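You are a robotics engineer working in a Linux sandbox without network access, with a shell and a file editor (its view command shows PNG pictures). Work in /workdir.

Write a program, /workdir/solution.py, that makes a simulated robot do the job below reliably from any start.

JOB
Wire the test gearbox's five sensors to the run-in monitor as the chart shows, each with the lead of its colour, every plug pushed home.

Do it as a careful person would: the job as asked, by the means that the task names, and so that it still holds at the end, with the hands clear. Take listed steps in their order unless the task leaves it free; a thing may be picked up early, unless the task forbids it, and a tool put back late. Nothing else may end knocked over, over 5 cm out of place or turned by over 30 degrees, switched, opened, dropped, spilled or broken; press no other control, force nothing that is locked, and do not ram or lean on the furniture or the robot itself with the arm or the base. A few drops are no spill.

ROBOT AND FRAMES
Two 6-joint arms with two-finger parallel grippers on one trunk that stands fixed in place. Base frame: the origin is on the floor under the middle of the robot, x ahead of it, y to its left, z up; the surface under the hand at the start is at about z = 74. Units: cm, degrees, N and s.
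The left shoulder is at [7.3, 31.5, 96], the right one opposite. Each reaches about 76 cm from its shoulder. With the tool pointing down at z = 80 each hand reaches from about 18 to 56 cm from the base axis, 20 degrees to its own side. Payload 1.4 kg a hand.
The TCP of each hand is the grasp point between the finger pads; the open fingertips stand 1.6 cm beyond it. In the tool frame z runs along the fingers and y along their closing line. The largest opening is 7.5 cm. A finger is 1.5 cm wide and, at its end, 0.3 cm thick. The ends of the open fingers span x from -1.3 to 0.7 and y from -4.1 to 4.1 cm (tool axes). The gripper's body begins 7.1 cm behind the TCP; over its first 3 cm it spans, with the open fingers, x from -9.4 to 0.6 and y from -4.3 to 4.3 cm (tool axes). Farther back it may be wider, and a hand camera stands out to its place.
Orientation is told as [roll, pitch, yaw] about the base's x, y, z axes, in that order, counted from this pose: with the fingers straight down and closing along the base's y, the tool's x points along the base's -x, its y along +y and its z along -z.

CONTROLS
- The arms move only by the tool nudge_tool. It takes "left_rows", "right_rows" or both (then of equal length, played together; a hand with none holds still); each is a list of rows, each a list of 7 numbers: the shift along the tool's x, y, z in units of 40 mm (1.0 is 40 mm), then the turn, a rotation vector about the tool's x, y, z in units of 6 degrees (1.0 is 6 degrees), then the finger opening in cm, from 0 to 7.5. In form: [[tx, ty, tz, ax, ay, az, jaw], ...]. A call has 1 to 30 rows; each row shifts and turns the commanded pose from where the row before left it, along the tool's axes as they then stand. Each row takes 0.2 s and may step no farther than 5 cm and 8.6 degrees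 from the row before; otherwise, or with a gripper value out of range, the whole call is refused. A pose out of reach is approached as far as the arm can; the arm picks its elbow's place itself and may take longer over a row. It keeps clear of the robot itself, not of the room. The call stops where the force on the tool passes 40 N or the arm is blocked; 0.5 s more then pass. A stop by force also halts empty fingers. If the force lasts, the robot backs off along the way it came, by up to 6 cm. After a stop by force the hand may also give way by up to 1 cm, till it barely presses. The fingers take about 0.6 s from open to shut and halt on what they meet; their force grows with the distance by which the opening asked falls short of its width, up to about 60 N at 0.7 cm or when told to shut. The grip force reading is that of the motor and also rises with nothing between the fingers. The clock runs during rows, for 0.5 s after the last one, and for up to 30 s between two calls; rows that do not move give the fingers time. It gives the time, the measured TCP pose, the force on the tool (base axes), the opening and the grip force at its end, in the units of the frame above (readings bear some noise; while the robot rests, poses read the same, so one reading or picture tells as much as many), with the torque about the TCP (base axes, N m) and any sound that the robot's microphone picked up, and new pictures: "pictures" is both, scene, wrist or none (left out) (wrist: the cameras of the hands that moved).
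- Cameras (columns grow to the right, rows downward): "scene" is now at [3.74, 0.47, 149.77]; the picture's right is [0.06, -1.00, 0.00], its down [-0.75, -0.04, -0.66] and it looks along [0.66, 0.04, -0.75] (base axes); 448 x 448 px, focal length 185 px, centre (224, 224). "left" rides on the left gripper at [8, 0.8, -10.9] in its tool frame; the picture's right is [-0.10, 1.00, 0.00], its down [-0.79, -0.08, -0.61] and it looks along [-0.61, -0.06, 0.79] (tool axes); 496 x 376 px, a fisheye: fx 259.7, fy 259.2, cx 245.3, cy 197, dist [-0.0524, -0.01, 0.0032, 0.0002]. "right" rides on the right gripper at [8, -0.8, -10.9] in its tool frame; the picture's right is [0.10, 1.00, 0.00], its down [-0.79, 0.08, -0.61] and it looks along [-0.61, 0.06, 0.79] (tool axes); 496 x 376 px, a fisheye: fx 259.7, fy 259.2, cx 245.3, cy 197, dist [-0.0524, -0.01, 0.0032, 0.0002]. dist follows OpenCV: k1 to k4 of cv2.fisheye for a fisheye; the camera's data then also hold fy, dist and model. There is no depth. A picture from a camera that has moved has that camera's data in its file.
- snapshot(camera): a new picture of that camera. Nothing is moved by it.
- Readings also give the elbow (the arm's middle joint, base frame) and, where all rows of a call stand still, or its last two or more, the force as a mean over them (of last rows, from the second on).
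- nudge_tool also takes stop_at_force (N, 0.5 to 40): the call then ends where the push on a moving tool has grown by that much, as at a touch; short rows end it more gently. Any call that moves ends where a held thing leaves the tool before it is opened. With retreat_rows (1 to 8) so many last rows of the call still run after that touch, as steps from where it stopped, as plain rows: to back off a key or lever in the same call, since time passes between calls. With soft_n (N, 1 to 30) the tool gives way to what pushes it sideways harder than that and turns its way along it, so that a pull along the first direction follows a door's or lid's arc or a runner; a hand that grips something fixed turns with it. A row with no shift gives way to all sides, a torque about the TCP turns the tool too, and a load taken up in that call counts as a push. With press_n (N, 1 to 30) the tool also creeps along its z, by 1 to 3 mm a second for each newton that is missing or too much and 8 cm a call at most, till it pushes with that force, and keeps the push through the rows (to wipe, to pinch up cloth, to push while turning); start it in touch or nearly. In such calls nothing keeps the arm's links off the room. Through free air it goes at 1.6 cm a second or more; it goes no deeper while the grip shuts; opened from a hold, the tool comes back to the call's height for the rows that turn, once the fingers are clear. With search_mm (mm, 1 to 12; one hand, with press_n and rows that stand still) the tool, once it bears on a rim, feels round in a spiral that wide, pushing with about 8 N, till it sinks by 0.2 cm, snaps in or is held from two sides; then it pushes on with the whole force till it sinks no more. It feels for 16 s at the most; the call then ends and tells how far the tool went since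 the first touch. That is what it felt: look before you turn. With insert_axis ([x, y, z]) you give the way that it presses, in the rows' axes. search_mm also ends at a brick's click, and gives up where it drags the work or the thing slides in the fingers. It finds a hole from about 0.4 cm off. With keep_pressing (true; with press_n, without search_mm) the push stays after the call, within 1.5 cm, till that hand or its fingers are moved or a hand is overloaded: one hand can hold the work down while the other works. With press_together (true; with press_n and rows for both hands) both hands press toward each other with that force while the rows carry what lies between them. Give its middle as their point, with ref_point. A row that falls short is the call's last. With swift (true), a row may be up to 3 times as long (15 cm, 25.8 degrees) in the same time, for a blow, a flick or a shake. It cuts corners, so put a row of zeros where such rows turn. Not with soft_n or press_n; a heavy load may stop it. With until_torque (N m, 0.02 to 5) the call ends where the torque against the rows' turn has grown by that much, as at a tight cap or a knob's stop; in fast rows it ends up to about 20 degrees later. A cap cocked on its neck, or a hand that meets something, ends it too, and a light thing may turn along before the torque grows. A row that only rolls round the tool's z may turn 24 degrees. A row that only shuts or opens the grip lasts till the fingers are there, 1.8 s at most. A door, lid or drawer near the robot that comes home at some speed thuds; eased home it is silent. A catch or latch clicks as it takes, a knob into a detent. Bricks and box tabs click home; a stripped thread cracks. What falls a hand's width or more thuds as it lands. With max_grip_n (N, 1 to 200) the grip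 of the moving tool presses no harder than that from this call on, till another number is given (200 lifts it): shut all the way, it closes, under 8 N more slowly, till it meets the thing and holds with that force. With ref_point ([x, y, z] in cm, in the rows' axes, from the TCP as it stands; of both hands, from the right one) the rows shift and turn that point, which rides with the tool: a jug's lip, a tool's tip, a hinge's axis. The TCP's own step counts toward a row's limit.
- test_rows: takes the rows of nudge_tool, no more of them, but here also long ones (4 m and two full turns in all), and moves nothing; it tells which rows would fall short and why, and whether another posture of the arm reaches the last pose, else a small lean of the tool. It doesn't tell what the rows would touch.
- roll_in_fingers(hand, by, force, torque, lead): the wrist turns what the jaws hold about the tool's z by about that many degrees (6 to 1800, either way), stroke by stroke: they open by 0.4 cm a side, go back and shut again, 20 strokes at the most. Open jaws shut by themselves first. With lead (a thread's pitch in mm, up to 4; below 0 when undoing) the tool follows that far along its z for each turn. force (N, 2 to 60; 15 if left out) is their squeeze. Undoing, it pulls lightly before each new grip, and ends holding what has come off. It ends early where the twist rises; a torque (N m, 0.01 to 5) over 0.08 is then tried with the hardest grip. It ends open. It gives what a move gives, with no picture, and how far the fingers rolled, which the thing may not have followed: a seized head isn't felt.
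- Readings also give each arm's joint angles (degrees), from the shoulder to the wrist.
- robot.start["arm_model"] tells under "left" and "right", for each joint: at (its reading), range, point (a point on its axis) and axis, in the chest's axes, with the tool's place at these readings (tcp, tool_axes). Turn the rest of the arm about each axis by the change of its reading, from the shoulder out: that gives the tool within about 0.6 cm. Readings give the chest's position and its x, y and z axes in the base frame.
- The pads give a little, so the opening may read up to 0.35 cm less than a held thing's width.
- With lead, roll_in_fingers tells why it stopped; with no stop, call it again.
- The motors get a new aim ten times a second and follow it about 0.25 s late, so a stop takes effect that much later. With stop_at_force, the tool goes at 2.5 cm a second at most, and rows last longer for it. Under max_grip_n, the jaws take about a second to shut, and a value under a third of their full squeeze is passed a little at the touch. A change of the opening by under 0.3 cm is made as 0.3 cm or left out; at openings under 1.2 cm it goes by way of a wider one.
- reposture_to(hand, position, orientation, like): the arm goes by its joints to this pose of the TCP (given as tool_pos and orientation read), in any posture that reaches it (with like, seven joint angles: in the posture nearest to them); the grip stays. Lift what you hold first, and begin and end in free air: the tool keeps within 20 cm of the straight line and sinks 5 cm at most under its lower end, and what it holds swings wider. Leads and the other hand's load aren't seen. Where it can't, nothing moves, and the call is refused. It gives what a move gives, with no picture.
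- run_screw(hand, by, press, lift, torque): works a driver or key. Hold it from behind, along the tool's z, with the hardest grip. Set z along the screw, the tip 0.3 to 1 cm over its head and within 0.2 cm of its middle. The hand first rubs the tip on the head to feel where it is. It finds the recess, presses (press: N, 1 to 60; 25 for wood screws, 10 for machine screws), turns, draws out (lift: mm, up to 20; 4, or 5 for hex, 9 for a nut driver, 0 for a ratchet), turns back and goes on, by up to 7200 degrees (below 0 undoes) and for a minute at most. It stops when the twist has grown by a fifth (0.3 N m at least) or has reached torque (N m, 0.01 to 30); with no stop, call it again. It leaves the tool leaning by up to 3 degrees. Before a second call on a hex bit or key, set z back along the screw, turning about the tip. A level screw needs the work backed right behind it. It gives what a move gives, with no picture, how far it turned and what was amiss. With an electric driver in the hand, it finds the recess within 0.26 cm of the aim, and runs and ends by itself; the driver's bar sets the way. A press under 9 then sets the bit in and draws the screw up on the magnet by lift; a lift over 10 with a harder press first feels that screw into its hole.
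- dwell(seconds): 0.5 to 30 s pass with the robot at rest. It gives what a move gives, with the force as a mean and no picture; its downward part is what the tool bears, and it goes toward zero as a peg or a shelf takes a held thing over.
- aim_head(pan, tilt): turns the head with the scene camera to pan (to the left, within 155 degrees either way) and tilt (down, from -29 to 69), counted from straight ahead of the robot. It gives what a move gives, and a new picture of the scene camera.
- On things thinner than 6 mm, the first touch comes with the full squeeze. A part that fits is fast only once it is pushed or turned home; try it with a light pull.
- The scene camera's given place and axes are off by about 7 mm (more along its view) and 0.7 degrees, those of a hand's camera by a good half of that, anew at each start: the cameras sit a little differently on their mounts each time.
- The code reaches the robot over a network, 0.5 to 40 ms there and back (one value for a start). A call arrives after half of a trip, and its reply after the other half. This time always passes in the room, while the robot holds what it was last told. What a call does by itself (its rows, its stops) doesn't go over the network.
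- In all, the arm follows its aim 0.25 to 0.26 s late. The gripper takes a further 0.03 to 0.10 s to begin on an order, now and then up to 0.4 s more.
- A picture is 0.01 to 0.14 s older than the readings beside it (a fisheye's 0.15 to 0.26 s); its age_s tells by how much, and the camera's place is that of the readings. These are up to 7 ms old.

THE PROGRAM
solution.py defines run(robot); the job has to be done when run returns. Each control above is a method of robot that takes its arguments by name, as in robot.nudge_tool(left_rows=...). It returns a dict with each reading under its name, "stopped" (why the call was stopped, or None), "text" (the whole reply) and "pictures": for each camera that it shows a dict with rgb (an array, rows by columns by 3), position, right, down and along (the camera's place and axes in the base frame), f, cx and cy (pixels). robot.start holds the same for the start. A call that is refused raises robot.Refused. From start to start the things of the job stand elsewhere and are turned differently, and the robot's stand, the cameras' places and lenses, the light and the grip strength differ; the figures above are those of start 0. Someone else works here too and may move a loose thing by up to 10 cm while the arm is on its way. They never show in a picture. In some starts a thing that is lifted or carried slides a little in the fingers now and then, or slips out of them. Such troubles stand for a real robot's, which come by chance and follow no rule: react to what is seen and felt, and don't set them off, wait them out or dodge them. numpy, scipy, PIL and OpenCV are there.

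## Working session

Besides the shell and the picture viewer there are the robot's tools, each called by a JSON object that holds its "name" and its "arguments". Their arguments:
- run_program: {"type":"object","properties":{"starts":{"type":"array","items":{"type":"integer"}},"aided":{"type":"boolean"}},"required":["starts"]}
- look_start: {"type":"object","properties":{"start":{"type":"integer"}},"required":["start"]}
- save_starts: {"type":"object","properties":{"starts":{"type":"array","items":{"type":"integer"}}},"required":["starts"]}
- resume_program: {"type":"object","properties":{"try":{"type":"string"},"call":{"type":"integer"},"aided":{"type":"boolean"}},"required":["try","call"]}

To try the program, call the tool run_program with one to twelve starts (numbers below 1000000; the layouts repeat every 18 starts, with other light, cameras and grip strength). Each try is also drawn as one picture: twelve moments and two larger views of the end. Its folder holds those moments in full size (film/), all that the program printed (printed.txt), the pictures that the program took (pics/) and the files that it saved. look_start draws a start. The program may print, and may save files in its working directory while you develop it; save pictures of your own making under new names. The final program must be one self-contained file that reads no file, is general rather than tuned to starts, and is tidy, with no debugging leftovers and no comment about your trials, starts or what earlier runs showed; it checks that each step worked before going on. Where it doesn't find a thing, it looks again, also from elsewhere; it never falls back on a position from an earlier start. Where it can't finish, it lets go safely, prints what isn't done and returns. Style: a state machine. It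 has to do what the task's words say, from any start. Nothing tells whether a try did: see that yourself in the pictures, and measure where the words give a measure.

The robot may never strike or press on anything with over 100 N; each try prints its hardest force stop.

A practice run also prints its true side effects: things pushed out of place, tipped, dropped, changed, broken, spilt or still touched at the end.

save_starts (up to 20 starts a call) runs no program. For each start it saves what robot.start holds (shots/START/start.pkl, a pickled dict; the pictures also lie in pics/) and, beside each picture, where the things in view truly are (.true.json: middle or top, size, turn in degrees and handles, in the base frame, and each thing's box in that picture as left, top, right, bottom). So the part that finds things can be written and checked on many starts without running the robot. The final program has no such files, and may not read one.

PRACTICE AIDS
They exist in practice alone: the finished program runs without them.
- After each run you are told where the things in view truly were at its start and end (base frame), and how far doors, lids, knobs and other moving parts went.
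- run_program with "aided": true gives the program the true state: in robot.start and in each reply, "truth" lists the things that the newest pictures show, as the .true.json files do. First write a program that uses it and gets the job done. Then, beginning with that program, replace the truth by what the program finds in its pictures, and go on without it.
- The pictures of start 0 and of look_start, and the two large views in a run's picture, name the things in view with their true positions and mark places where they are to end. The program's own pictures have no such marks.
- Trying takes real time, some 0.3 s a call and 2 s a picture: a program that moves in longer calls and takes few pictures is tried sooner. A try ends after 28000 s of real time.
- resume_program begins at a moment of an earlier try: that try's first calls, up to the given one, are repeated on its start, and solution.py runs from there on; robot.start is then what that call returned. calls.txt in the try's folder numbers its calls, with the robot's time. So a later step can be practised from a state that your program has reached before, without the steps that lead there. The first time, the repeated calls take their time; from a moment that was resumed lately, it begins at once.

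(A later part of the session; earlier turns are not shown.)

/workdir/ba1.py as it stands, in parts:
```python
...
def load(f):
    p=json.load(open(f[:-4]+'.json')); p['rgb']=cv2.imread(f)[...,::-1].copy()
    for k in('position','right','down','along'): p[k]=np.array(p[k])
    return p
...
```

```bash
cd /workdir; ls; cat build.sh; cat src/a_geom.py
```

```text
__pycache__
ba1.py
ba2.py
ba3.py
ba4.py
ba5.py
base.py
build.sh
core.py
crop.py
mont.py
pics
runs
shots
solution.py
src
start0
t1.py
t2.py
t3.py
t4.py
top.py
v
#!/bin/bash
cd /workdir; cat src/[a-z]_*.py > core.py
import itertools

import cv2
import numpy as np
from scipy import ndimage
from scipy.optimize import linear_sum_assignment
from scipy.spatial.transform import Rotation

HANDS = ("left", "right")
COLOURS = ("yellow", "red", "blue", "green", "white")
SENSORS = ("SPEED", "INPUT", "LAYSHAFT", "OUTPUT", "OIL")

# The test stand (cm), in its own frame: origin on the bench under the CH 1 jack, x into the
# panels, y to the left.  Sockets 0-4 are the gearbox's sensors, 5-9 the monitor's channels.
BENCH_Z = 74.0
SOCKET_HEIGHT = 4.8
SOCKET_Y = np.array([30.8, 25.6, 20.2, 14.6, 9.0, 0.0, -5.2, -10.4, -15.6, -20.8])

# A plug (cm), in its own frame: origin in the middle of the body, x along the pin, z up.
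PLUG_HALF = np.array([1.4, 0.75, 0.75])
PLUG_ROUND = 0.2
PLUG_COLLAR = 1.6
PLUG_TIP = 4.6
PLUG_Z = BENCH_Z + PLUG_HALF[2]

# The corner of a fingertip that the hand's camera sees (tool frame; y is beyond half the opening).
FINGERTIP = np.array([0.55, 0.1, 1.55])


# ---------------------------------------------------------------- geometry

def rot(vector):
    """Rotation matrix of a rotation vector in degrees."""
    return cv2.Rodrigues(np.radians(np.asarray(vector, float)))[0]


def rotvec(matrix):
    return Rotation.from_matrix(matrix).as_rotvec(degrees=True)


def frame(position=(0, 0, 0), axes=None):
    pose = np.eye(4)
    pose[:3, 3] = position
    if axes is not None:
        pose[:3, :3] = axes
    return pose


def inverse(pose):
    return frame(-pose[:3, :3].T @ pose[:3, 3], pose[:3, :3].T)


def apply(pose, points):
    return np.asarray(points, float) @ pose[:3, :3].T + pose[:3, 3]


def shifted(pose, offset):
    return frame(pose[:3, 3] + offset, pose[:3, :3])


def blend(a, b, share):
    turn = rot(share * rotvec(a[:3, :3].T @ b[:3, :3]))
    return frame(a[:3, 3] + share * (b[:3, 3] - a[:3, 3]), a[:3, :3] @ turn)


def separation(a, b):
    """Distance (cm) and angle (degrees) between two poses."""
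    return np.linalg.norm(a[:3, 3] - b[:3, 3]), np.linalg.norm(rotvec(a[:3, :3].T @ b[:3, :3]))


def wrap(angle):
    return (angle + 180.0) % 360.0 - 180.0


def heading_of(pose):
    return np.degrees(np.arctan2(pose[1, 0], pose[0, 0]))


def level_pose(position, heading):
    return frame(position, rot([0, 0, heading]))


TOOL_DOWN = np.diag([-1.0, 1.0, -1.0])


def tool_pose(position, tilt=0.0, yaw=0.0):
    """Fingers leaning `tilt` degrees from straight down toward the direction `yaw`."""
    return frame(position, rot([0, 0, yaw]) @ rot([0, -tilt, 0]) @ TOOL_DOWN)


def grid(origin, across, down, width, height):
    """Points of a plane, as rows by columns by 3."""
    u, v = np.meshgrid(np.arange(width), np.arange(height))
    return np.asarray(origin, float) + u[..., None] * np.asarray(across) + v[..., None] * np.asarray(down)


def least_squares(residual, start, information, steps=6, probe=1e-3):
    """Outlier-tolerant Gauss-Newton fit with a Gaussian prior round `start`; gives values and covariance."""
    values = np.array(start, float)
    for _ in range(steps):
        error = residual(values)
        slope = np.array([(residual(values + probe * e) - error) / probe for e in np.eye(len(values))]).T
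        weight = 1.0 / (1.0 + (error / max(2.0, 2.0 * np.median(np.abs(error)))) ** 2)
        normal = slope.T @ (slope * weight[:, None]) + information
        values -= np.linalg.solve(normal, slope.T @ (weight * error) + information @ (values - start))
    return values, np.linalg.inv(normal)


class View:
    """A picture with the lens and the pose of the camera that took it."""

    def __init__(self, picture, pose=None):
        self.rgb = picture["rgb"]
        self.focal = np.array([picture["f"], picture.get("fy", picture["f"])], float)
        self.centre = np.array([picture["cx"], picture["cy"]], float) - 0.5
        self.fisheye = np.asarray(picture["dist"], float) if picture.get("model") == "fisheye" else None
        axes = np.array([picture["right"], picture["down"], picture["along"]], float).T
        self.given_pose = frame(picture["position"], Rotation.from_matrix(axes).as_matrix())
        self.pose = self.given_pose if pose is None else pose

    def _stretch(self, angle):
        k, square = self.fisheye, angle * angle
        return 1 + square * (k[0] + square * (k[1] + square * (k[2] + square * k[3])))

    def project(self, points, pose=None):
        local = apply(inverse(self.pose if pose is None else pose), points)
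        if self.fisheye is None:
            return self.centre + self.focal * local[..., :2] / np.maximum(local[..., 2:], 1e-6)
        radius = np.maximum(np.hypot(local[..., 0], local[..., 1]), 1e-9)
        angle = np.minimum(np.arctan2(radius, local[..., 2]), 1.5)
        return self.centre + self.focal * local[..., :2] * (angle * self._stretch(angle) / radius)[..., None]

    def rays(self, pixels):
        flat = (np.asarray(pixels, float) - self.centre) / self.focal
        radius = np.maximum(np.hypot(flat[..., 0], flat[..., 1]), 1e-9)
        angle = np.arctan(radius)
        if self.fisheye is not None:
            for _ in range(6):
                angle = radius / self._stretch(angle)
        local = np.concatenate([flat * (np.sin(angle) / radius)[..., None], np.cos(angle)[..., None]], -1)
        return local @ self.pose[:3, :3].T

    def hit(self, pixels, point, normal):
        """Where the rays of these pixels meet a plane."""
        rays, eye = self.rays(pixels), self.pose[:3, 3]
        return eye + rays * (np.dot(np.asarray(point) - eye, normal) / (rays @ normal))[..., None]

    def within(self, pixels, margin=2.0):
        height, width = self.rgb.shape[:2]
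        inside = ((pixels >= margin) & (pixels <= np.array([width, height]) - 1 - margin)).all(-1)
        if self.fisheye is not None:
            inside &= np.linalg.norm(pixels - self.centre, axis=-1) < 0.98 * self.focal[0] - margin
        return inside

    def sample(self, points, image=None):
        """The picture (or a map of its size) at a two-dimensional array of points."""
        return lookup(self.rgb if image is None else image, self.project(points))


def lookup(image, pixels):
    pixels = pixels.astype(np.float32)
    return cv2.remap(image.astype(np.float32), pixels[..., 0], pixels[..., 1], cv2.INTER_LINEAR)
```

```bash
cd /workdir; cat src/b_arm.py
```

```text
# ---------------------------------------------------------------- arms

class Chain:
    """Kinematics of one arm."""

    def __init__(self, start, hand):
        model = start["arm_model"][hand]
        chest = frame(start["chest position"], np.array(start["chest axes"], float).T)
        self.used = [i for i, axis in enumerate(model["axis"]) if np.linalg.norm(axis) > 0.5]
        self.zero = np.array(model["at"], float)[self.used]
        self.low, self.high = np.array(model["range"], float)[self.used].T
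        self.points = apply(chest, np.array(model["point"])[self.used])
        axes = np.array(model["axis"])[self.used] @ chest[:3, :3].T
        self.axes = axes / np.linalg.norm(axes, axis=1)[:, None]
        self.tool = chest @ frame(model["tcp"], Rotation.from_matrix(np.array(model["tool_axes"]).T).as_matrix())

    def linkage(self, angles):
        """Tool pose, and a point and the axis of each joint."""
        turn, shift, points, axes = np.eye(3), np.zeros(3), [], []
        for point, axis, angle in zip(self.points, self.axes, angles - self.zero):
            points.append(turn @ point + shift)
            axes.append(turn @ axis)
            step = rot(axis * angle)
            shift = shift + turn @ (point - step @ point)
            turn = turn @ step
        return frame(shift, turn) @ self.tool, np.array(points), np.array(axes)

    def forward(self, angles):
        return self.linkage(angles)[0]

    def jacobian(self, angles):
        """Tool pose, and its shift (cm) and turn (degrees) for each degree of each joint."""
        pose, points, axes = self.linkage(angles)
        return pose, np.vstack([np.radians(np.cross(axes, pose[:3, 3] - points)).T, axes.T])

    def solve(self, goal, guess, margin=0.0):
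        """Joint angles for a tool pose, or None where it is out of reach."""
        angles, weight = np.array(guess, float), np.array([1, 1, 1, 0.3, 0.3, 0.3])
        for _ in range(40):
            pose, slope = self.jacobian(angles)
            error = weight * np.r_[goal[:3, 3] - pose[:3, 3], rotvec(goal[:3, :3] @ pose[:3, :3].T)]
            if np.linalg.norm(error) < 2e-3:
                return angles
            slope = slope * weight[:, None]
            step = slope.T @ np.linalg.solve(slope @ slope.T + 1e-4 * np.eye(6), error)
            moved = np.clip(angles + step * min(1.0, 30.0 / np.abs(step).max()), self.low + margin, self.high - margin)
            if np.abs(moved - angles).max() < 1e-4:
                break
            angles = moved
        return None


class Calibration:
    """Kalman filter for what the readings leave out.

    For each arm: constant joint offsets, posture-dependent joint offsets that fade as the arm
    moves, and the seat of its camera.  Last come the test stand's x, y and heading.
    """

    OFFSET_MEAN = np.array([0.0, 1.3, -1.4, 0.0, 0.0, 0.0])
    OFFSET_SPREAD = np.array([0.6, 0.7, 0.7, 2.5, 2.0, 2.5])
    DRIFT_SPREAD = np.array([0.12, 0.15, 0.2, 0.3, 0.3, 0.25])
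    SEAT_SPREAD = np.array([0.4, 0.4, 0.5, 0.45, 0.45, 0.45])

    def __init__(self):
        self.values = np.r_[np.tile(np.r_[self.OFFSET_MEAN, np.zeros(12)], 2), np.zeros(3)]
        spread = np.r_[np.tile(np.r_[self.OFFSET_SPREAD, self.DRIFT_SPREAD, self.SEAT_SPREAD], 2), 3.0, 4.0, 3.0]
        self.covariance = np.diag(spread ** 2)

    @staticmethod
    def slots(hand):
        return 18 * HANDS.index(hand) + np.arange(18)

    def stand(self, values=None):
        x, y, heading = (self.values if values is None else values)[-3:]
        return level_pose([x, y, BENCH_Z], heading)

    def fade(self, hand, travel):
        """The arm's joints have turned by `travel` degrees."""
        drift = self.slots(hand)[6:12]
        keep = np.exp(-np.linalg.norm(travel) / 120.0 - np.minimum(np.abs(travel), 1.0) * 0.1)
        self.values[drift] *= keep
        self.covariance[drift, :] *= keep[:, None]
        self.covariance[:, drift] *= keep[None, :]
        self.covariance[drift, drift] += (1 - keep ** 2) * self.DRIFT_SPREAD ** 2

    def trial(self, hand, residual):
        """Values and covariance after a measurement; `residual` gives its errors in standard deviations."""
        used = np.r_[self.slots(hand), 36, 37, 38]
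        information = np.linalg.inv(self.covariance[np.ix_(used, used)])
        gain = self.covariance[:, used] @ information

        def spread_out(part):
            return self.values + gain @ (part - self.values[used])

        part, covariance = least_squares(lambda p: residual(spread_out(p)), self.values[used], information, steps=4)
        return spread_out(part), self.covariance + gain @ (covariance - self.covariance[np.ix_(used, used)]) @ gain.T

    def update(self, hand, residual):
        self.values, self.covariance = self.trial(hand, residual)


class OutOfReach(Exception):
    """A pose that the arm cannot take."""


class Arm:
    """One arm, moved by true tool poses: calibration, backlash and joint friction are allowed for."""

    BACKLASH = np.array([0.23, 0.0, 0.0, 0.0, 0.38, 0.27])
    FRICTION = np.array([0.38, 0.9, 0.9, 1.05, 1.15, 1.1])
    COMPLIANCE = np.degrees(1.0 / np.array([80.0, 80.0, 80.0, 40.0, 10.0, 10.0]))

    def __init__(self, robot, hand, calibration):
        self.robot, self.hand, self.calibration = robot, hand, calibration
        self.side = 1.0 if hand == "left" else -1.0
        self.chain = Chain(robot.start, hand)
        self.motor = np.array(robot.start[hand + "_joint angles"], float)[self.chain.used]
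        self.command = self.motor.copy()
        self.slack = np.zeros(6)
        self.way = np.zeros(6)
        self.bias = np.zeros(6)
        self.jaw = 7.5
        self.mount = None
        self.read(robot.start)

    # -- readings

    def read(self, reply):
        hand = self.hand
        turn = Rotation.from_euler("xyz", reply[hand + "_orientation"], degrees=True).as_matrix()
        self.reading = frame(reply[hand + "_tool_pos"], turn @ TOOL_DOWN)
        motor = np.array(reply[hand + "_joint angles"], float)[self.chain.used]
        pose, slope = self.chain.jacobian(motor)
        error = np.r_[self.reading[:3, 3] - pose[:3, 3], rotvec(self.reading[:3, :3] @ pose[:3, :3].T)]
        weight = np.array([3.0, 3.0, 3.0, 1.0, 1.0, 1.0])
        slope = slope * weight[:, None]
        motor += np.linalg.solve(slope.T @ slope + np.eye(6), slope.T @ (weight * error))
        self.travel = motor - self.motor
        self.slack = np.clip(self.slack + self.travel, -self.BACKLASH, self.BACKLASH)
        self.calibration.fade(hand, self.travel)
        self.motor = motor
        self.width = reply[hand + "_gripper_width"]
        self.force = np.array(reply[hand + "_contact_force"], float)
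        self.reply = reply

    def offsets(self, values=None):
        own = (self.calibration.values if values is None else values)[Calibration.slots(self.hand)]
        return own[:6] + own[6:12]

    def angles(self, values=None):
        return self.motor - self.slack + self.offsets(values)

    def tool(self, values=None):
        return self.chain.forward(self.angles(values))

    def seat(self, values=None):
        """The camera's pose in the tool frame."""
        own = (self.calibration.values if values is None else values)[Calibration.slots(self.hand)]
        return self.mount @ frame(own[12:15], rot(own[15:]))

    def camera(self, values=None):
        return self.tool(values) @ self.seat(values)

    def look(self):
        self.read(self.robot.dwell(seconds=0.5))
        view = View(self.robot.snapshot(camera=self.hand)["pictures"][self.hand])
        if self.mount is None:
            self.mount = inverse(self.reading) @ view.given_pose
        view.pose = self.camera()
        return view

    # -- planning

    def posture(self, pose, margin=0.0):
        """True joint angles for a tool pose, elbow up; None where it is out of reach."""
        base = self.chain.points[0]
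        wrist = apply(pose, [-4.3, 0, -17.0]) - base
        swing = np.degrees(np.arctan2(wrist[1], wrist[0])) * self.chain.axes[0, 2]
        guess = np.array([swing, 30.0, 100.0, 20.0, 90.0, 0.0])
        loose = self.chain.forward(guess)
        spin = np.degrees(np.arctan2(loose[:3, 1] @ -pose[:3, 0] * -1, loose[:3, 0] @ pose[:3, 0]))
        guess[5] = np.clip(spin * np.sign(self.chain.linkage(guess)[2][5] @ loose[:3, 2]), -110, 110)
        angles = self.chain.solve(pose, guess)
        if angles is None:
            return None
        motor = angles - self.offsets()
        room = min((motor - self.chain.low).min(), (self.chain.high - motor).min(), motor[2] - 15.0)
        return angles if room >= margin else None

    # -- moving

    def take_over(self, pose):
        """Go to a pose by the joints, which also fixes the commanded pose."""
        orientation = Rotation.from_matrix(pose[:3, :3] @ TOOL_DOWN).as_euler("xyz", degrees=True)
        self.read(self.robot.reposture_to(hand=self.hand, position=pose[:3, 3].tolist(),
                                          orientation=orientation.tolist()))
        self.command = self.chain.solve(pose, self.motor)
        self.way = np.zeros(6)

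    def send(self, commands, jaw=None, rest=1, **options):
        """Play commanded joint angles as rows; gives the reason why the arm stopped early, or None."""
        self.jaw = self.jaw if jaw is None else jaw
        rows, last = [], self.chain.forward(self.command)
        for command in commands:
            goal, origin = self.chain.forward(command), last
            distance, angle = separation(origin, goal)
            parts = int(max(distance / 4.8, angle / 8.3)) + 1
            for part in range(1, parts + 1):
                pose = blend(origin, goal, part / parts)
                step = inverse(last) @ pose
                rows.append(([*(step[:3, 3] / 4.0), *(rotvec(step[:3, :3]) / 6.0), self.jaw],
                             command if part == parts else None))
                last = pose
        rows += [([0, 0, 0, 0, 0, 0, self.jaw], None)] * rest
        for first in range(0, len(rows), 30):
            batch = [[float(v) for v in row] for row, _ in rows[first:first + 30]]
            reply = self.robot.nudge_tool(**{self.hand + "_rows": batch}, **options)
            self.read(reply)
            if reply["stopped"]:
                self.command, self.way = self.motor.copy(), np.zeros(6)
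                return reply["stopped"]
        if len(commands):
            self.command = np.array(commands[-1])
        return None

    def follow(self, path, jaw=None, rest=1, loads=None, **options):
        """Follow true joint angles, leading each joint by the play and friction it has to take up."""
        offsets, reached, way = self.offsets(), self.angles(), self.way.copy()
        command, commands = self.command.copy(), []
        for index, angles in enumerate(path):
            moving = np.abs(angles - reached) > 0.04
            way = np.where(moving, np.sign(angles - reached), way)
            reached = np.where(moving, angles, reached)
            command = np.where(moving, angles - offsets + self.bias + way * (self.BACKLASH + self.FRICTION), command)
            load = 0.0 if loads is None else loads[index]
            commands.append(np.clip(command + load, self.chain.low + 0.2, self.chain.high - 0.2))
        self.way = way
        stopped = self.send(commands, jaw, rest, **options)
        if not stopped and loads is None:
            lag = self.command - self.motor - way * self.FRICTION
            sliding = (self.travel * way > 0.06) | (lag * way > self.bias * way)
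            self.bias = np.where(sliding & (way != 0), np.clip(lag, -1.5, 1.5), self.bias)
        return stopped

    def line(self, poses, step=3.0):
        """True joint angles along straight lines through these poses."""
        path, angles, origin = [], self.angles(), self.tool()
        for goal in poses:
            distance, angle = separation(origin, goal)
            parts = int(max(distance / step, angle / (2.0 * step))) + 1
            for part in range(1, parts + 1):
                angles = self.chain.solve(blend(origin, goal, part / parts), angles, margin=-4.0)
                if angles is None:
                    raise OutOfReach
                path.append(angles)
            origin = goal
        return path

    def move(self, *poses, step=3.0, jaw=None, **options):
        return self.follow(self.line(poses, step), jaw, **options)

    def swing(self, pose, jaw=None, pace=6.0):
        """Go to a pose on a straight line in joint space."""
        goal, origin = self.posture(pose), self.angles()
        if goal is None:
            raise OutOfReach
        parts = int(np.abs(goal - origin).max() / pace) + 1
        return self.follow([origin + (goal - origin) * part / parts for part in range(1, parts + 1)], jaw)

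    def settle(self, pose, tolerance=0.12, tries=4):
        """Work the last millimetres off."""
        for _ in range(tries):
            distance, angle = separation(self.tool(), pose)
            if distance < tolerance and angle < 8.0 * tolerance:
                break
            stopped = self.move(pose, rest=2)
            if stopped:
                return stopped
        return None

    def grip(self, jaw, **options):
        return self.send([], jaw, rest=2, **options)
```

```bash
cd /workdir; cat src/c_stand.py; cat t4.py; cat solution.py; cat mont.py
```

```text
# ---------------------------------------------------------------- seeing the sockets and the fingertips

def socket_points(stand):
    return apply(stand, np.c_[np.zeros(10), SOCKET_Y, np.full(10, SOCKET_HEIGHT)])


def hole_score(grey, cell):
    """How much darker each spot is than the darkest side of the ring round it."""
    reach = int(0.9 / cell) + 1
    y, x = np.mgrid[-reach:reach + 1, -reach:reach + 1] * cell
    radius, angle = np.hypot(x, y), np.arctan2(y, x)
    masks = [radius < 0.24]
    masks += [(radius > 0.52) & (radius < 0.85) & (np.cos(angle - k * np.pi / 4) > 0.9) for k in range(8)]
    means = [cv2.filter2D(grey, -1, (mask / mask.sum()).astype(np.float32)) for mask in masks]
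    return np.log((np.min(means[1:], axis=0) + 4) / (means[0] + 4))


def hole_candidates(view, stand, reach):
    """Likely holes near the row of sockets: their y, z in the stand's frame, and their scores."""
    cell, top, left = 0.07, SOCKET_HEIGHT + reach + 1.0, SOCKET_Y[0] + 2.0 * reach + 1.0
    width, height = int((np.ptp(SOCKET_Y) + 4.0 * reach + 2.0) / cell), int((2.0 * reach + 2.0) / cell)
    points = apply(stand, grid([0, left, top], [0, -cell, 0], [0, 0, -cell], width, height))
    score = hole_score(view.sample(points).mean(2), cell)
    rows, columns = np.nonzero((score == ndimage.maximum_filter(score, 11)) & (score > 0.3))
    rays = points[rows, columns] - view.pose[:3, 3]
    usable = view.within(view.project(points[rows, columns]), 8.0)
    usable &= rays @ stand[:3, 0] > 0.6 * np.linalg.norm(rays, axis=1)
    return np.c_[left - columns * cell, top - rows * cell][usable], score[rows, columns][usable]


def hole_pixel(view, stand, spot):
    """The middle of a hole near this y, z of the stand, as a pixel."""
    cell, reach = 0.04, 25
    y, x = np.mgrid[-reach:reach + 1, -reach:reach + 1] * cell
    radius = np.hypot(x, y)
    for _ in range(3):
        points = np.stack([np.zeros_like(x), spot[0] - x, spot[1] - y], -1)
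        grey = view.sample(apply(stand, points)).mean(2)
        rim, core = np.percentile(grey[(radius > 0.5) & (radius < 0.8)], 25), grey[radius < 0.2].mean()
        weight = np.clip((rim - grey) / max(rim - core, 1.0) - 0.25, 0, 0.6) * (radius < 0.58) + 1e-9
        spot = spot - np.array([(weight * x).sum(), (weight * y).sum()]) / weight.sum()
    return view.project(apply(stand, [0, *spot]))


def find_sockets(view, stand, reach):
    """Match holes to the row of sockets, which may be off by `reach` cm.  Gives {socket: pixel}."""
    spots, scores = hole_candidates(view, stand, reach)
    best, best_score = {}, 0.0
    for seed, socket in itertools.product(range(len(spots)), range(10)):
        offset = spots[seed] - [SOCKET_Y[socket], SOCKET_HEIGHT]
        if abs(offset[0]) > 2.0 * reach or abs(offset[1]) > reach:
            continue
        pairs = {socket: seed}
        for other in np.argsort(np.abs(SOCKET_Y - SOCKET_Y[socket]))[1:]:
            known = np.array(list(pairs))
            span = SOCKET_Y[known] - SOCKET_Y[other]
            offsets = spots[list(pairs.values())] - np.c_[SOCKET_Y[known], np.full(len(known), SOCKET_HEIGHT)]
            terms = np.c_[np.ones(len(known)), span] / (1.0 + np.abs(span))[:, None]
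            trend = np.linalg.solve(terms.T @ terms + np.diag([0, 0.02]),
                                    terms.T @ (offsets / (1.0 + np.abs(span))[:, None]))
            miss = np.linalg.norm((spots - trend[0] - [SOCKET_Y[other], SOCKET_HEIGHT]) * [1, 1.6], axis=1)
            if miss.min() < 0.35 + 0.15 * min(reach, 4.0):
                pairs[other] = miss.argmin()
        total = sum(min(scores[i], 0.8) + 0.5 for i in pairs.values()) - 0.1 * np.linalg.norm(offset) / reach
        if total > best_score:
            best, best_score = pairs, total
    return {int(socket): hole_pixel(view, stand, spots[i]) for socket, i in best.items()}


def register(arm, view, reach=1.0, least=2):
    """Correct the calibration, and the view's pose, by the sockets in the picture; gives those that fitted."""
    calibration = arm.calibration
    found = find_sockets(view, calibration.stand(), reach)
    while len(found) >= least:
        sockets, pixels = list(found), np.array(list(found.values()))

        def residual(values):
            seen = view.project(socket_points(calibration.stand(values))[sockets], arm.camera(values))
            return (seen - pixels).ravel() / 0.3

        values, covariance = calibration.trial(arm.hand, residual)
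        misses = np.linalg.norm(residual(values).reshape(-1, 2), axis=1)
        if misses.max() < 3.5:
            change = values - calibration.values
            if change @ np.linalg.solve(calibration.covariance, change) > 60.0:
                return []
            calibration.values, calibration.covariance = values, covariance
            view.pose = arm.camera()
            return sockets
        del found[sockets[misses.argmax()]]
    return []


def fingertip_pixel(view, guess):
    """The point of the dark finger that ends near this pixel, or None."""
    zoom, half = 4, 26
    patch = cv2.getRectSubPix(view.rgb, (2 * half + 1, 2 * half + 1), tuple(map(float, guess))).max(2)
    patch = cv2.resize(cv2.GaussianBlur(patch.astype(np.float32), (0, 0), 0.6), None, fx=zoom, fy=zoom,
                       interpolation=cv2.INTER_CUBIC)
    dark, light = np.percentile(patch[-8 * zoom:], 15), np.median(patch[:12 * zoom])
    if light < 1.6 * dark + 10:
        return None
    labels, _ = ndimage.label(patch < (dark + light) / 2)
    touching = np.bincount(labels[-1], minlength=2)[1:]
    if not touching.any():
        return None
    rows, columns = np.nonzero(labels == touching.argmax() + 1)
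    near = rows < rows.min() + 1.5 * zoom
    if rows.min() < 2 * zoom or np.ptp(columns[rows < rows.min() + 6 * zoom]) > 14 * zoom:
        return None
    return guess - half + (np.array([columns[near].mean(), rows.min()]) + 0.5) / zoom - 0.5


def register_fingers(arm, view):
    """Correct the camera's seat by the two open fingertips; tells whether both were seen."""
    tips = np.array([[FINGERTIP[0], side * (arm.width / 2 + FINGERTIP[1]), FINGERTIP[2]] for side in (-1, 1)])
    pixels = [fingertip_pixel(view, guess) for guess in view.project(tips, arm.seat())]
    if any(pixel is None for pixel in pixels):
        return False

    def residual(values):
        return (view.project(tips, arm.seat(values)) - pixels).ravel() / 0.5

    values, covariance = arm.calibration.trial(arm.hand, residual)
    change = values - arm.calibration.values
    if change @ np.linalg.solve(arm.calibration.covariance, change) > 30.0:
        return False
    arm.calibration.values, arm.calibration.covariance = values, covariance
    view.pose = arm.camera()
    return True

from core import *
import pickle,types,time
np.set_printoptions(precision=2,suppress=True,linewidth=200)
for st in (0,12,4):
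    s,log=pickle.load(open(f'runs/006_start{st}/log.pkl','rb'))
    cal=Calibration(); cal.values[-3:]=[48.5,-1,0]; rb=types.SimpleNamespace(start=s); A={h:Arm(rb,h,cal) for h in HANDS}
    first=set()
    for n,(h,r) in enumerate(log):
        if n%22<3: continue
        a=A[h]; a.read(r); v=View(r['pictures'][h])
        if a.mount is None: a.mount=inverse(a.reading)@v.given_pose
        v.pose=a.camera(); before=v.pose.copy(); t=time.time()
        f=register_fingers(a,v) if n%22==16 else None
        k=register(a,v,reach=1.0 if h in first else 4.5,least=2 if h in first else 7)
        if k: first.add(h)
        if st==4 or not k: print(st,h,n%22,f,sorted(k),v.pose[:3,3]-before[:3,3],rotvec(v.pose[:3,:3]@before[:3,:3].T),round(time.time()-t,2))
    print(cal.values[:18],'\n',cal.values[18:36],cal.values[36:]); print(np.sqrt(np.diag(cal.covariance))[18:])
import sys; sys.path.insert(0,'/workdir')
from base import *
np.set_printoptions(precision=2,suppress=True,linewidth=200)
def run(robot):
    log=[]; K={h:Kin(robot.start,h) for h in('left','right')}; cmd={}
    def repo(h,p,o):
        r=robot.reposture_to(hand=h,position=p,orientation=o); cmd[h]=(np.array(p,float),rpy(*o))
    def go(h,p,o,jaw=7.5,pic='wrist'):
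        R=rpy(*o); kw={h+'_rows':rows_between(*cmd[h],np.array(p,float),R,jaw)+[[0,0,0,0,0,0,jaw]]*2}
        if pic: kw['pictures']=pic
        r=robot.nudge_tool(**kw); cmd[h]=(np.array(p,float),R)
        if pic: log.append((h,r))
        if r['stopped']: print(p,o,r['stopped'])
    repo('left',[36,35,92],[0,-20,0]); repo('right',[36,-35,92],[0,-20,0])
    for h,s in(('left',1),('right',-1)):
        for p,o in [([38,20,92],[0,-70,0]),([38,8,92],[0,-75,0]),([38,0,93],[0,-70,-10]),([38,-6,91],[0,-65,0]),([42,-4,84],[0,-55,0]),([42,4,82],[0,-55,0]),([42,12,82],[0,-55,0]),([42,20,82],[0,-55,0]),([42,26,82],[0,-55,0]),
                    ([40,26,88],[0,-55,-25]),([38,20,88],[0,-55,-45]),([36,10,88],[0,-55,-60]),([36,10,88],[0,-50,-20]),([36,8,88],[0,-50,20]),([36,8,88],[0,-30,20]),([32,10,88],[0,-20,0]),([32,10,96],[0,-5,0]),([32,0,96],[0,-20,-30]),([32,20,96],[0,-20,-30]),([32,20,100],[0,-50,-20]),([34,12,94],[15,-60,-20]),([34,12,94],[-15,-60,0])]:
            go(h,[p[0],s*p[1],p[2]],[s*o[0],o[1],s*o[2]])
        go(h,[36,s*38,92],[0,-20,0],pic=None)
    pickle.dump((robot.start,log),open('log.pkl','wb'))
import sys, cv2, numpy as np, glob, os
# usage: mont.py out cols scale files...
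out,cols,sc=sys.argv[1],int(sys.argv[2]),float(sys.argv[3])
ims=[]
for f in sys.argv[4:]:
    im=cv2.imread(f)
    if im.shape[0]==376: im=im[::-1,::-1]
    else: im=cv2.resize(im[60:400],(496,376))
    im=cv2.resize(im,None,fx=sc,fy=sc,interpolation=cv2.INTER_CUBIC)
    cv2.putText(im,os.path.basename(f)[:-4],(3,14),0,0.5,(0,255,255),1)
    ims.append(im)
while len(ims)%cols: ims.append(np.zeros_like(ims[0]))
cv2.imwrite(out,np.vstack([np.hstack(ims[i:i+cols]) for i in range(0,len(ims),cols)]))
```

View /workdir/start0/pics/000_scene.png

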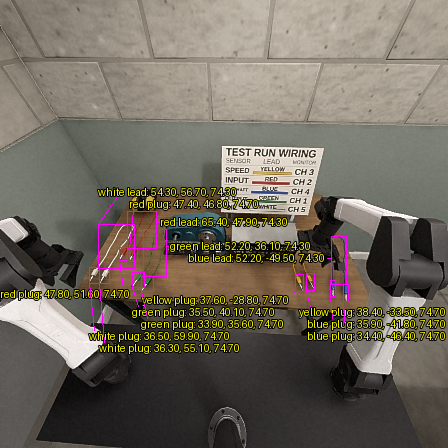

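```bash
cd /workdir; python3 mont.py v/m.png 3 1.0 shots/{0,1,2,3,4,5}/pics/*left.png; ls shots/0/pics; cat shots/0/pics/*left.true.json | head -60; python3 -c "
import pickle
s=pickle.load(open('shots/0/start.pkl','rb'))
print(s['arm_model']['left']); print(s.keys())"
```

```text
000_left.json
000_left.png
000_left.true.json
000_right.json
000_right.png
000_right.true.json
000_scene.json
000_scene.png
000_scene.true.json
{"time_s": 0.0, "things": [{"name": "yellow lead", "centre": [55.6, -32.2, 74.3], "corners": [[66.3, -37.1, 74.2], [67.4, -32.1, 74.2], [41.5, -28.1, 74.7], [42.3, -32.8, 74.7]], "top_z": 74.7, "box": [-25, 229, -13, 248]}, {"name": "yellow plug", "centre": [37.6, -28.8, 74.7], "size": [1.5, 1.5, 6.0], "yaw": -81.0, "tilt": 90, "foot_top_z": [74.0, 75.5], "box": [-26, 224, -24, 231]}, {"name": "yellow plug", "centre": [38.4, -33.5, 74.7], "size": [1.5, 1.5, 6.0], "yaw": -81.0, "tilt": 90, "foot_top_z": [74.0, 75.5]}, {"name": "red lead", "centre": [65.4, 47.9, 74.3], "corners": [[77.1, 45.2, 74.2], [77.5, 49.3, 74.2], [51.8, 51.3, 74.7], [51.4, 46.5, 74.7]], "top_z": 74.7, "box": [190, 264, 235, 310]}, {"name": "red plug", "centre": [47.8, 51.6, 74.7], "size": [1.5, 1.5, 6.0], "yaw": -94.0, "tilt": 90, "foot_top_z": [74.0, 75.5], "box": [210, 234, 223, 265]}, {"name": "red plug", "centre": [47.4, 46.8, 74.7], "size": [1.5, 1.5, 6.0], "yaw": -94.0, "tilt": 90, "foot_top_z": [74.0, 75.5], "box": [187, 245, 194, 265]}, {"name": "blue lead", "centre": [52.2, -49.5, 74.3], "corners": [[62.8, -55.4, 74.2], [63.7, -51.1, 74.2], [39.7, -43.0, 74.7], [38.2, -47.6, 74.7]], "top_z": 74.7, "box": [-24, 245, -18, 258]}, {"name": "blue plug", "centre": [35.9, -41.8, 74.7], "size": [1.5, 1.5, 6.0], "yaw": -108.0, "tilt": 90, "foot_top_z": [74.0, 75.5]}, {"name": "blue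 plug", "centre": [34.4, -46.4, 74.7], "size": [1.5, 1.5, 6.0], "yaw": -108.0, "tilt": 90, "foot_top_z": [74.0, 75.5]}, {"name": "green lead", "centre": [52.2, 36.1, 74.3], "corners": [[37.7, 34.3, 74.7], [63.7, 34.4, 74.2], [64.1, 39.0, 74.2], [39.2, 38.8, 74.7]], "top_z": 74.7, "box": [90, 208, 126, 247]}, {"name": "green plug", "centre": [35.5, 40.1, 74.7], "size": [1.5, 1.5, 6.0], "yaw": -109.0, "tilt": 90, "foot_top_z": [74.0, 75.5], "box": [109, 171, 123, 215]}, {"name": "green plug", "centre": [33.9, 35.6, 74.7], "size": [1.5, 1.5, 6.0], "yaw": -109.0, "tilt": 90, "foot_top_z": [74.0, 75.5], "box": [80, 165, 95, 209]}, {"name": "white lead", "centre": [54.3, 56.7, 74.3], "corners": [[40.3, 54.9, 74.7], [65.9, 54.0, 74.2], [65.8, 59.0, 74.2], [40.5, 59.7, 74.7]], "top_z": 74.7, "box": [229, 208, 275, 302]}, {"name": "white plug", "centre": [36.5, 59.9, 74.7], "size": [1.5, 1.5, 6.0], "yaw": -92.0, "tilt": 90, "foot_top_z": [74.0, 75.5], "box": [260, 158, 274, 208]}, {"name": "white plug", "centre": [36.3, 55.1, 74.7], "size": [1.5, 1.5, 6.0], "yaw": -92.0, "tilt": 90, "foot_top_z": [74.0, 75.5], "box": [219, 160, 234, 211]}]}{'at': [-48.61, 26.26, 0.0, 93.84, 59.12, 90.1, -47.62], 'range': [[-148.0, 173.0], [-88.0, 118.0], [0.0, 0.0], [2.0, 175.0], [-88.0, 88.0], [2.0, 178.0], [-118.0, 118.0]], 'point': [[6.0, 30.0, -4.09], [7.32, 31.5, 0.0], [7.32, 31.5, 0.0], [15.05, 40.26, 23.68], [31.05, 58.42, 16.58], [33.73, 61.46, 9.23], [31.14, 58.54, 5.65]], 'axis': [[0.0, 0.0, -1.0], [-0.7502, 0.6612, 0.0], [0.0, 0.0, 0.0], [-0.7502, 0.6612, 0.0], [-0.7502, 0.6612, 0.0], [0.6611, 0.7502, 0.0136], [-0.0077, -0.0114, 0.9999]], 'slides': [False, False, False, False, False, False, False], 'tcp': [26.85, 58.61, -7.48], 'tool_axes': [[-0.9998, -0.0172, -0.0079], [-0.0173, 0.9998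, 0.0112], [0.0077, 0.0114, -0.9999]]}
dict_keys(['stopped', 'text', 'time', 'left_tool_pos', 'left_orientation', 'left_contact_force', 'left_ft_torque', 'left_gripper_width', 'left_grasp_force', 'left_joint angles', 'left_elbow', 'right_tool_pos', 'right_orientation', 'right_contact_force', 'right_ft_torque', 'right_gripper_width', 'right_grasp_force', 'right_joint angles', 'right_elbow', 'chest position', 'chest axes', 'head pan, tilt', 'pictures', 'arm_model'])
```

```bash
cd /workdir; ls runs/006_start0/pics | head -50; python3 mont.py v/m.png 3 1.0 shots/{0,2}/pics/*left.png shots/0/pics/*right.png runs/006_start0/pics/00{3,5,7}*left.png 2>&1 | tail -1; cat top.py
```

```text
000_left.json
000_left.png
000_right.json
000_right.png
000_scene.json
000_scene.png
003_left.json
003_left.png
004_left.json
004_left.png
006_left.json
006_left.png
007_left.json
007_left.png
008_left.json
008_left.png
009_left.json
009_left.png
011_left.json
011_left.png
012_left.json
012_left.png
013_left.json
013_left.png
014_left.json
014_left.png
016_left.json
016_left.png
017_left.json
017_left.png
018_left.json
018_left.png
020_left.json
020_left.png
021_left.json
021_left.png
022_left.json
022_left.png
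024_left.json
024_left.png
025_left.json
025_left.png
026_left.json
026_left.png
028_left.json
028_left.png
029_left.json
029_left.png
030_left.json
030_left.png
AttributeError: 'NoneType' object has no attribute 'shape'
from base import *
import json
ims=[]
for i in [0,2,4,9,10,11,13,14]:
    s=pickle.load(open(f'shots/{i}/start.pkl','rb')); p=s['pictures']['scene']
    im=warp(p,[95,75,74],[0,-.2,0],[-.2,0,0],750,370).copy()
    for x in range(30,91,10): cv2.line(im,(0,int((95-x)*5)),(750,int((95-x)*5)),(0,255,255),1) if x in(30,50) else None; cv2.putText(im,str(x),(2,int((95-x)*5)),0,.4,(255,255,0))
    for y in range(-70,71,10): cv2.putText(im,str(y),(int((75-y)*5),365),0,.35,(255,255,0)); cv2.line(im,(int((75-y)*5),345),(int((75-y)*5),355),(255,255,0))
    for t in json.load(open(f'shots/{i}/pics/000_scene.true.json'))['things']:
        if 'plug' in t['name']: cv2.circle(im,(int((75-t['centre'][1])*5),int((95-t['centre'][0])*5)),2,(255,0,255),-1)
    ims.append(im)
cv2.imwrite('v/m.png',np.vstack([np.hstack(ims[i:i+2]) for i in range(0,8,2)])[...,::-1])
```

View /workdir/v/m.png

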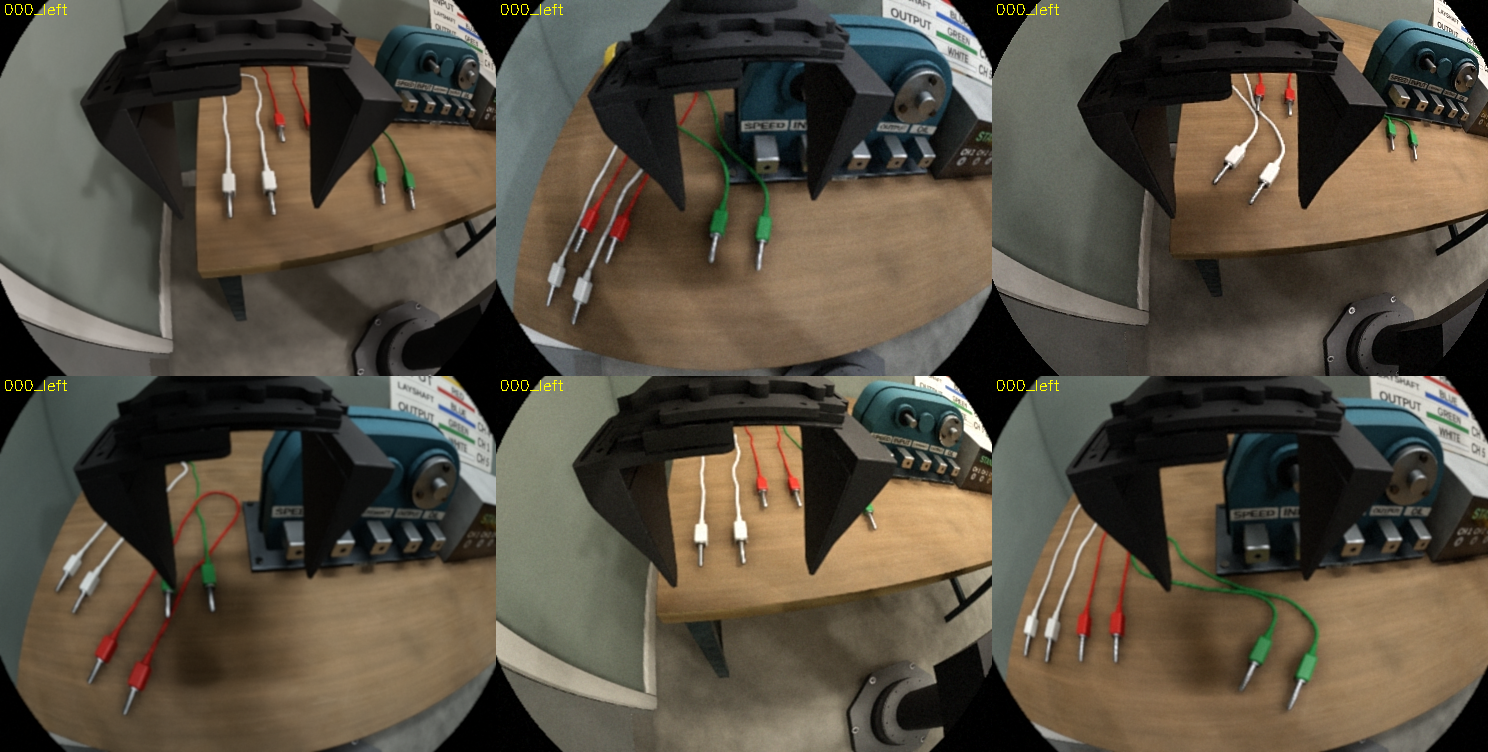

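```bash
cd /workdir; python3 top.py; cp v/m.png v/top.png; python3 mont.py v/m.png 3 1.0 runs/006_start0/pics/0{03,08,09,11,13,17}_left.png 2>&1 | tail -1
```

```text
(no output)
```

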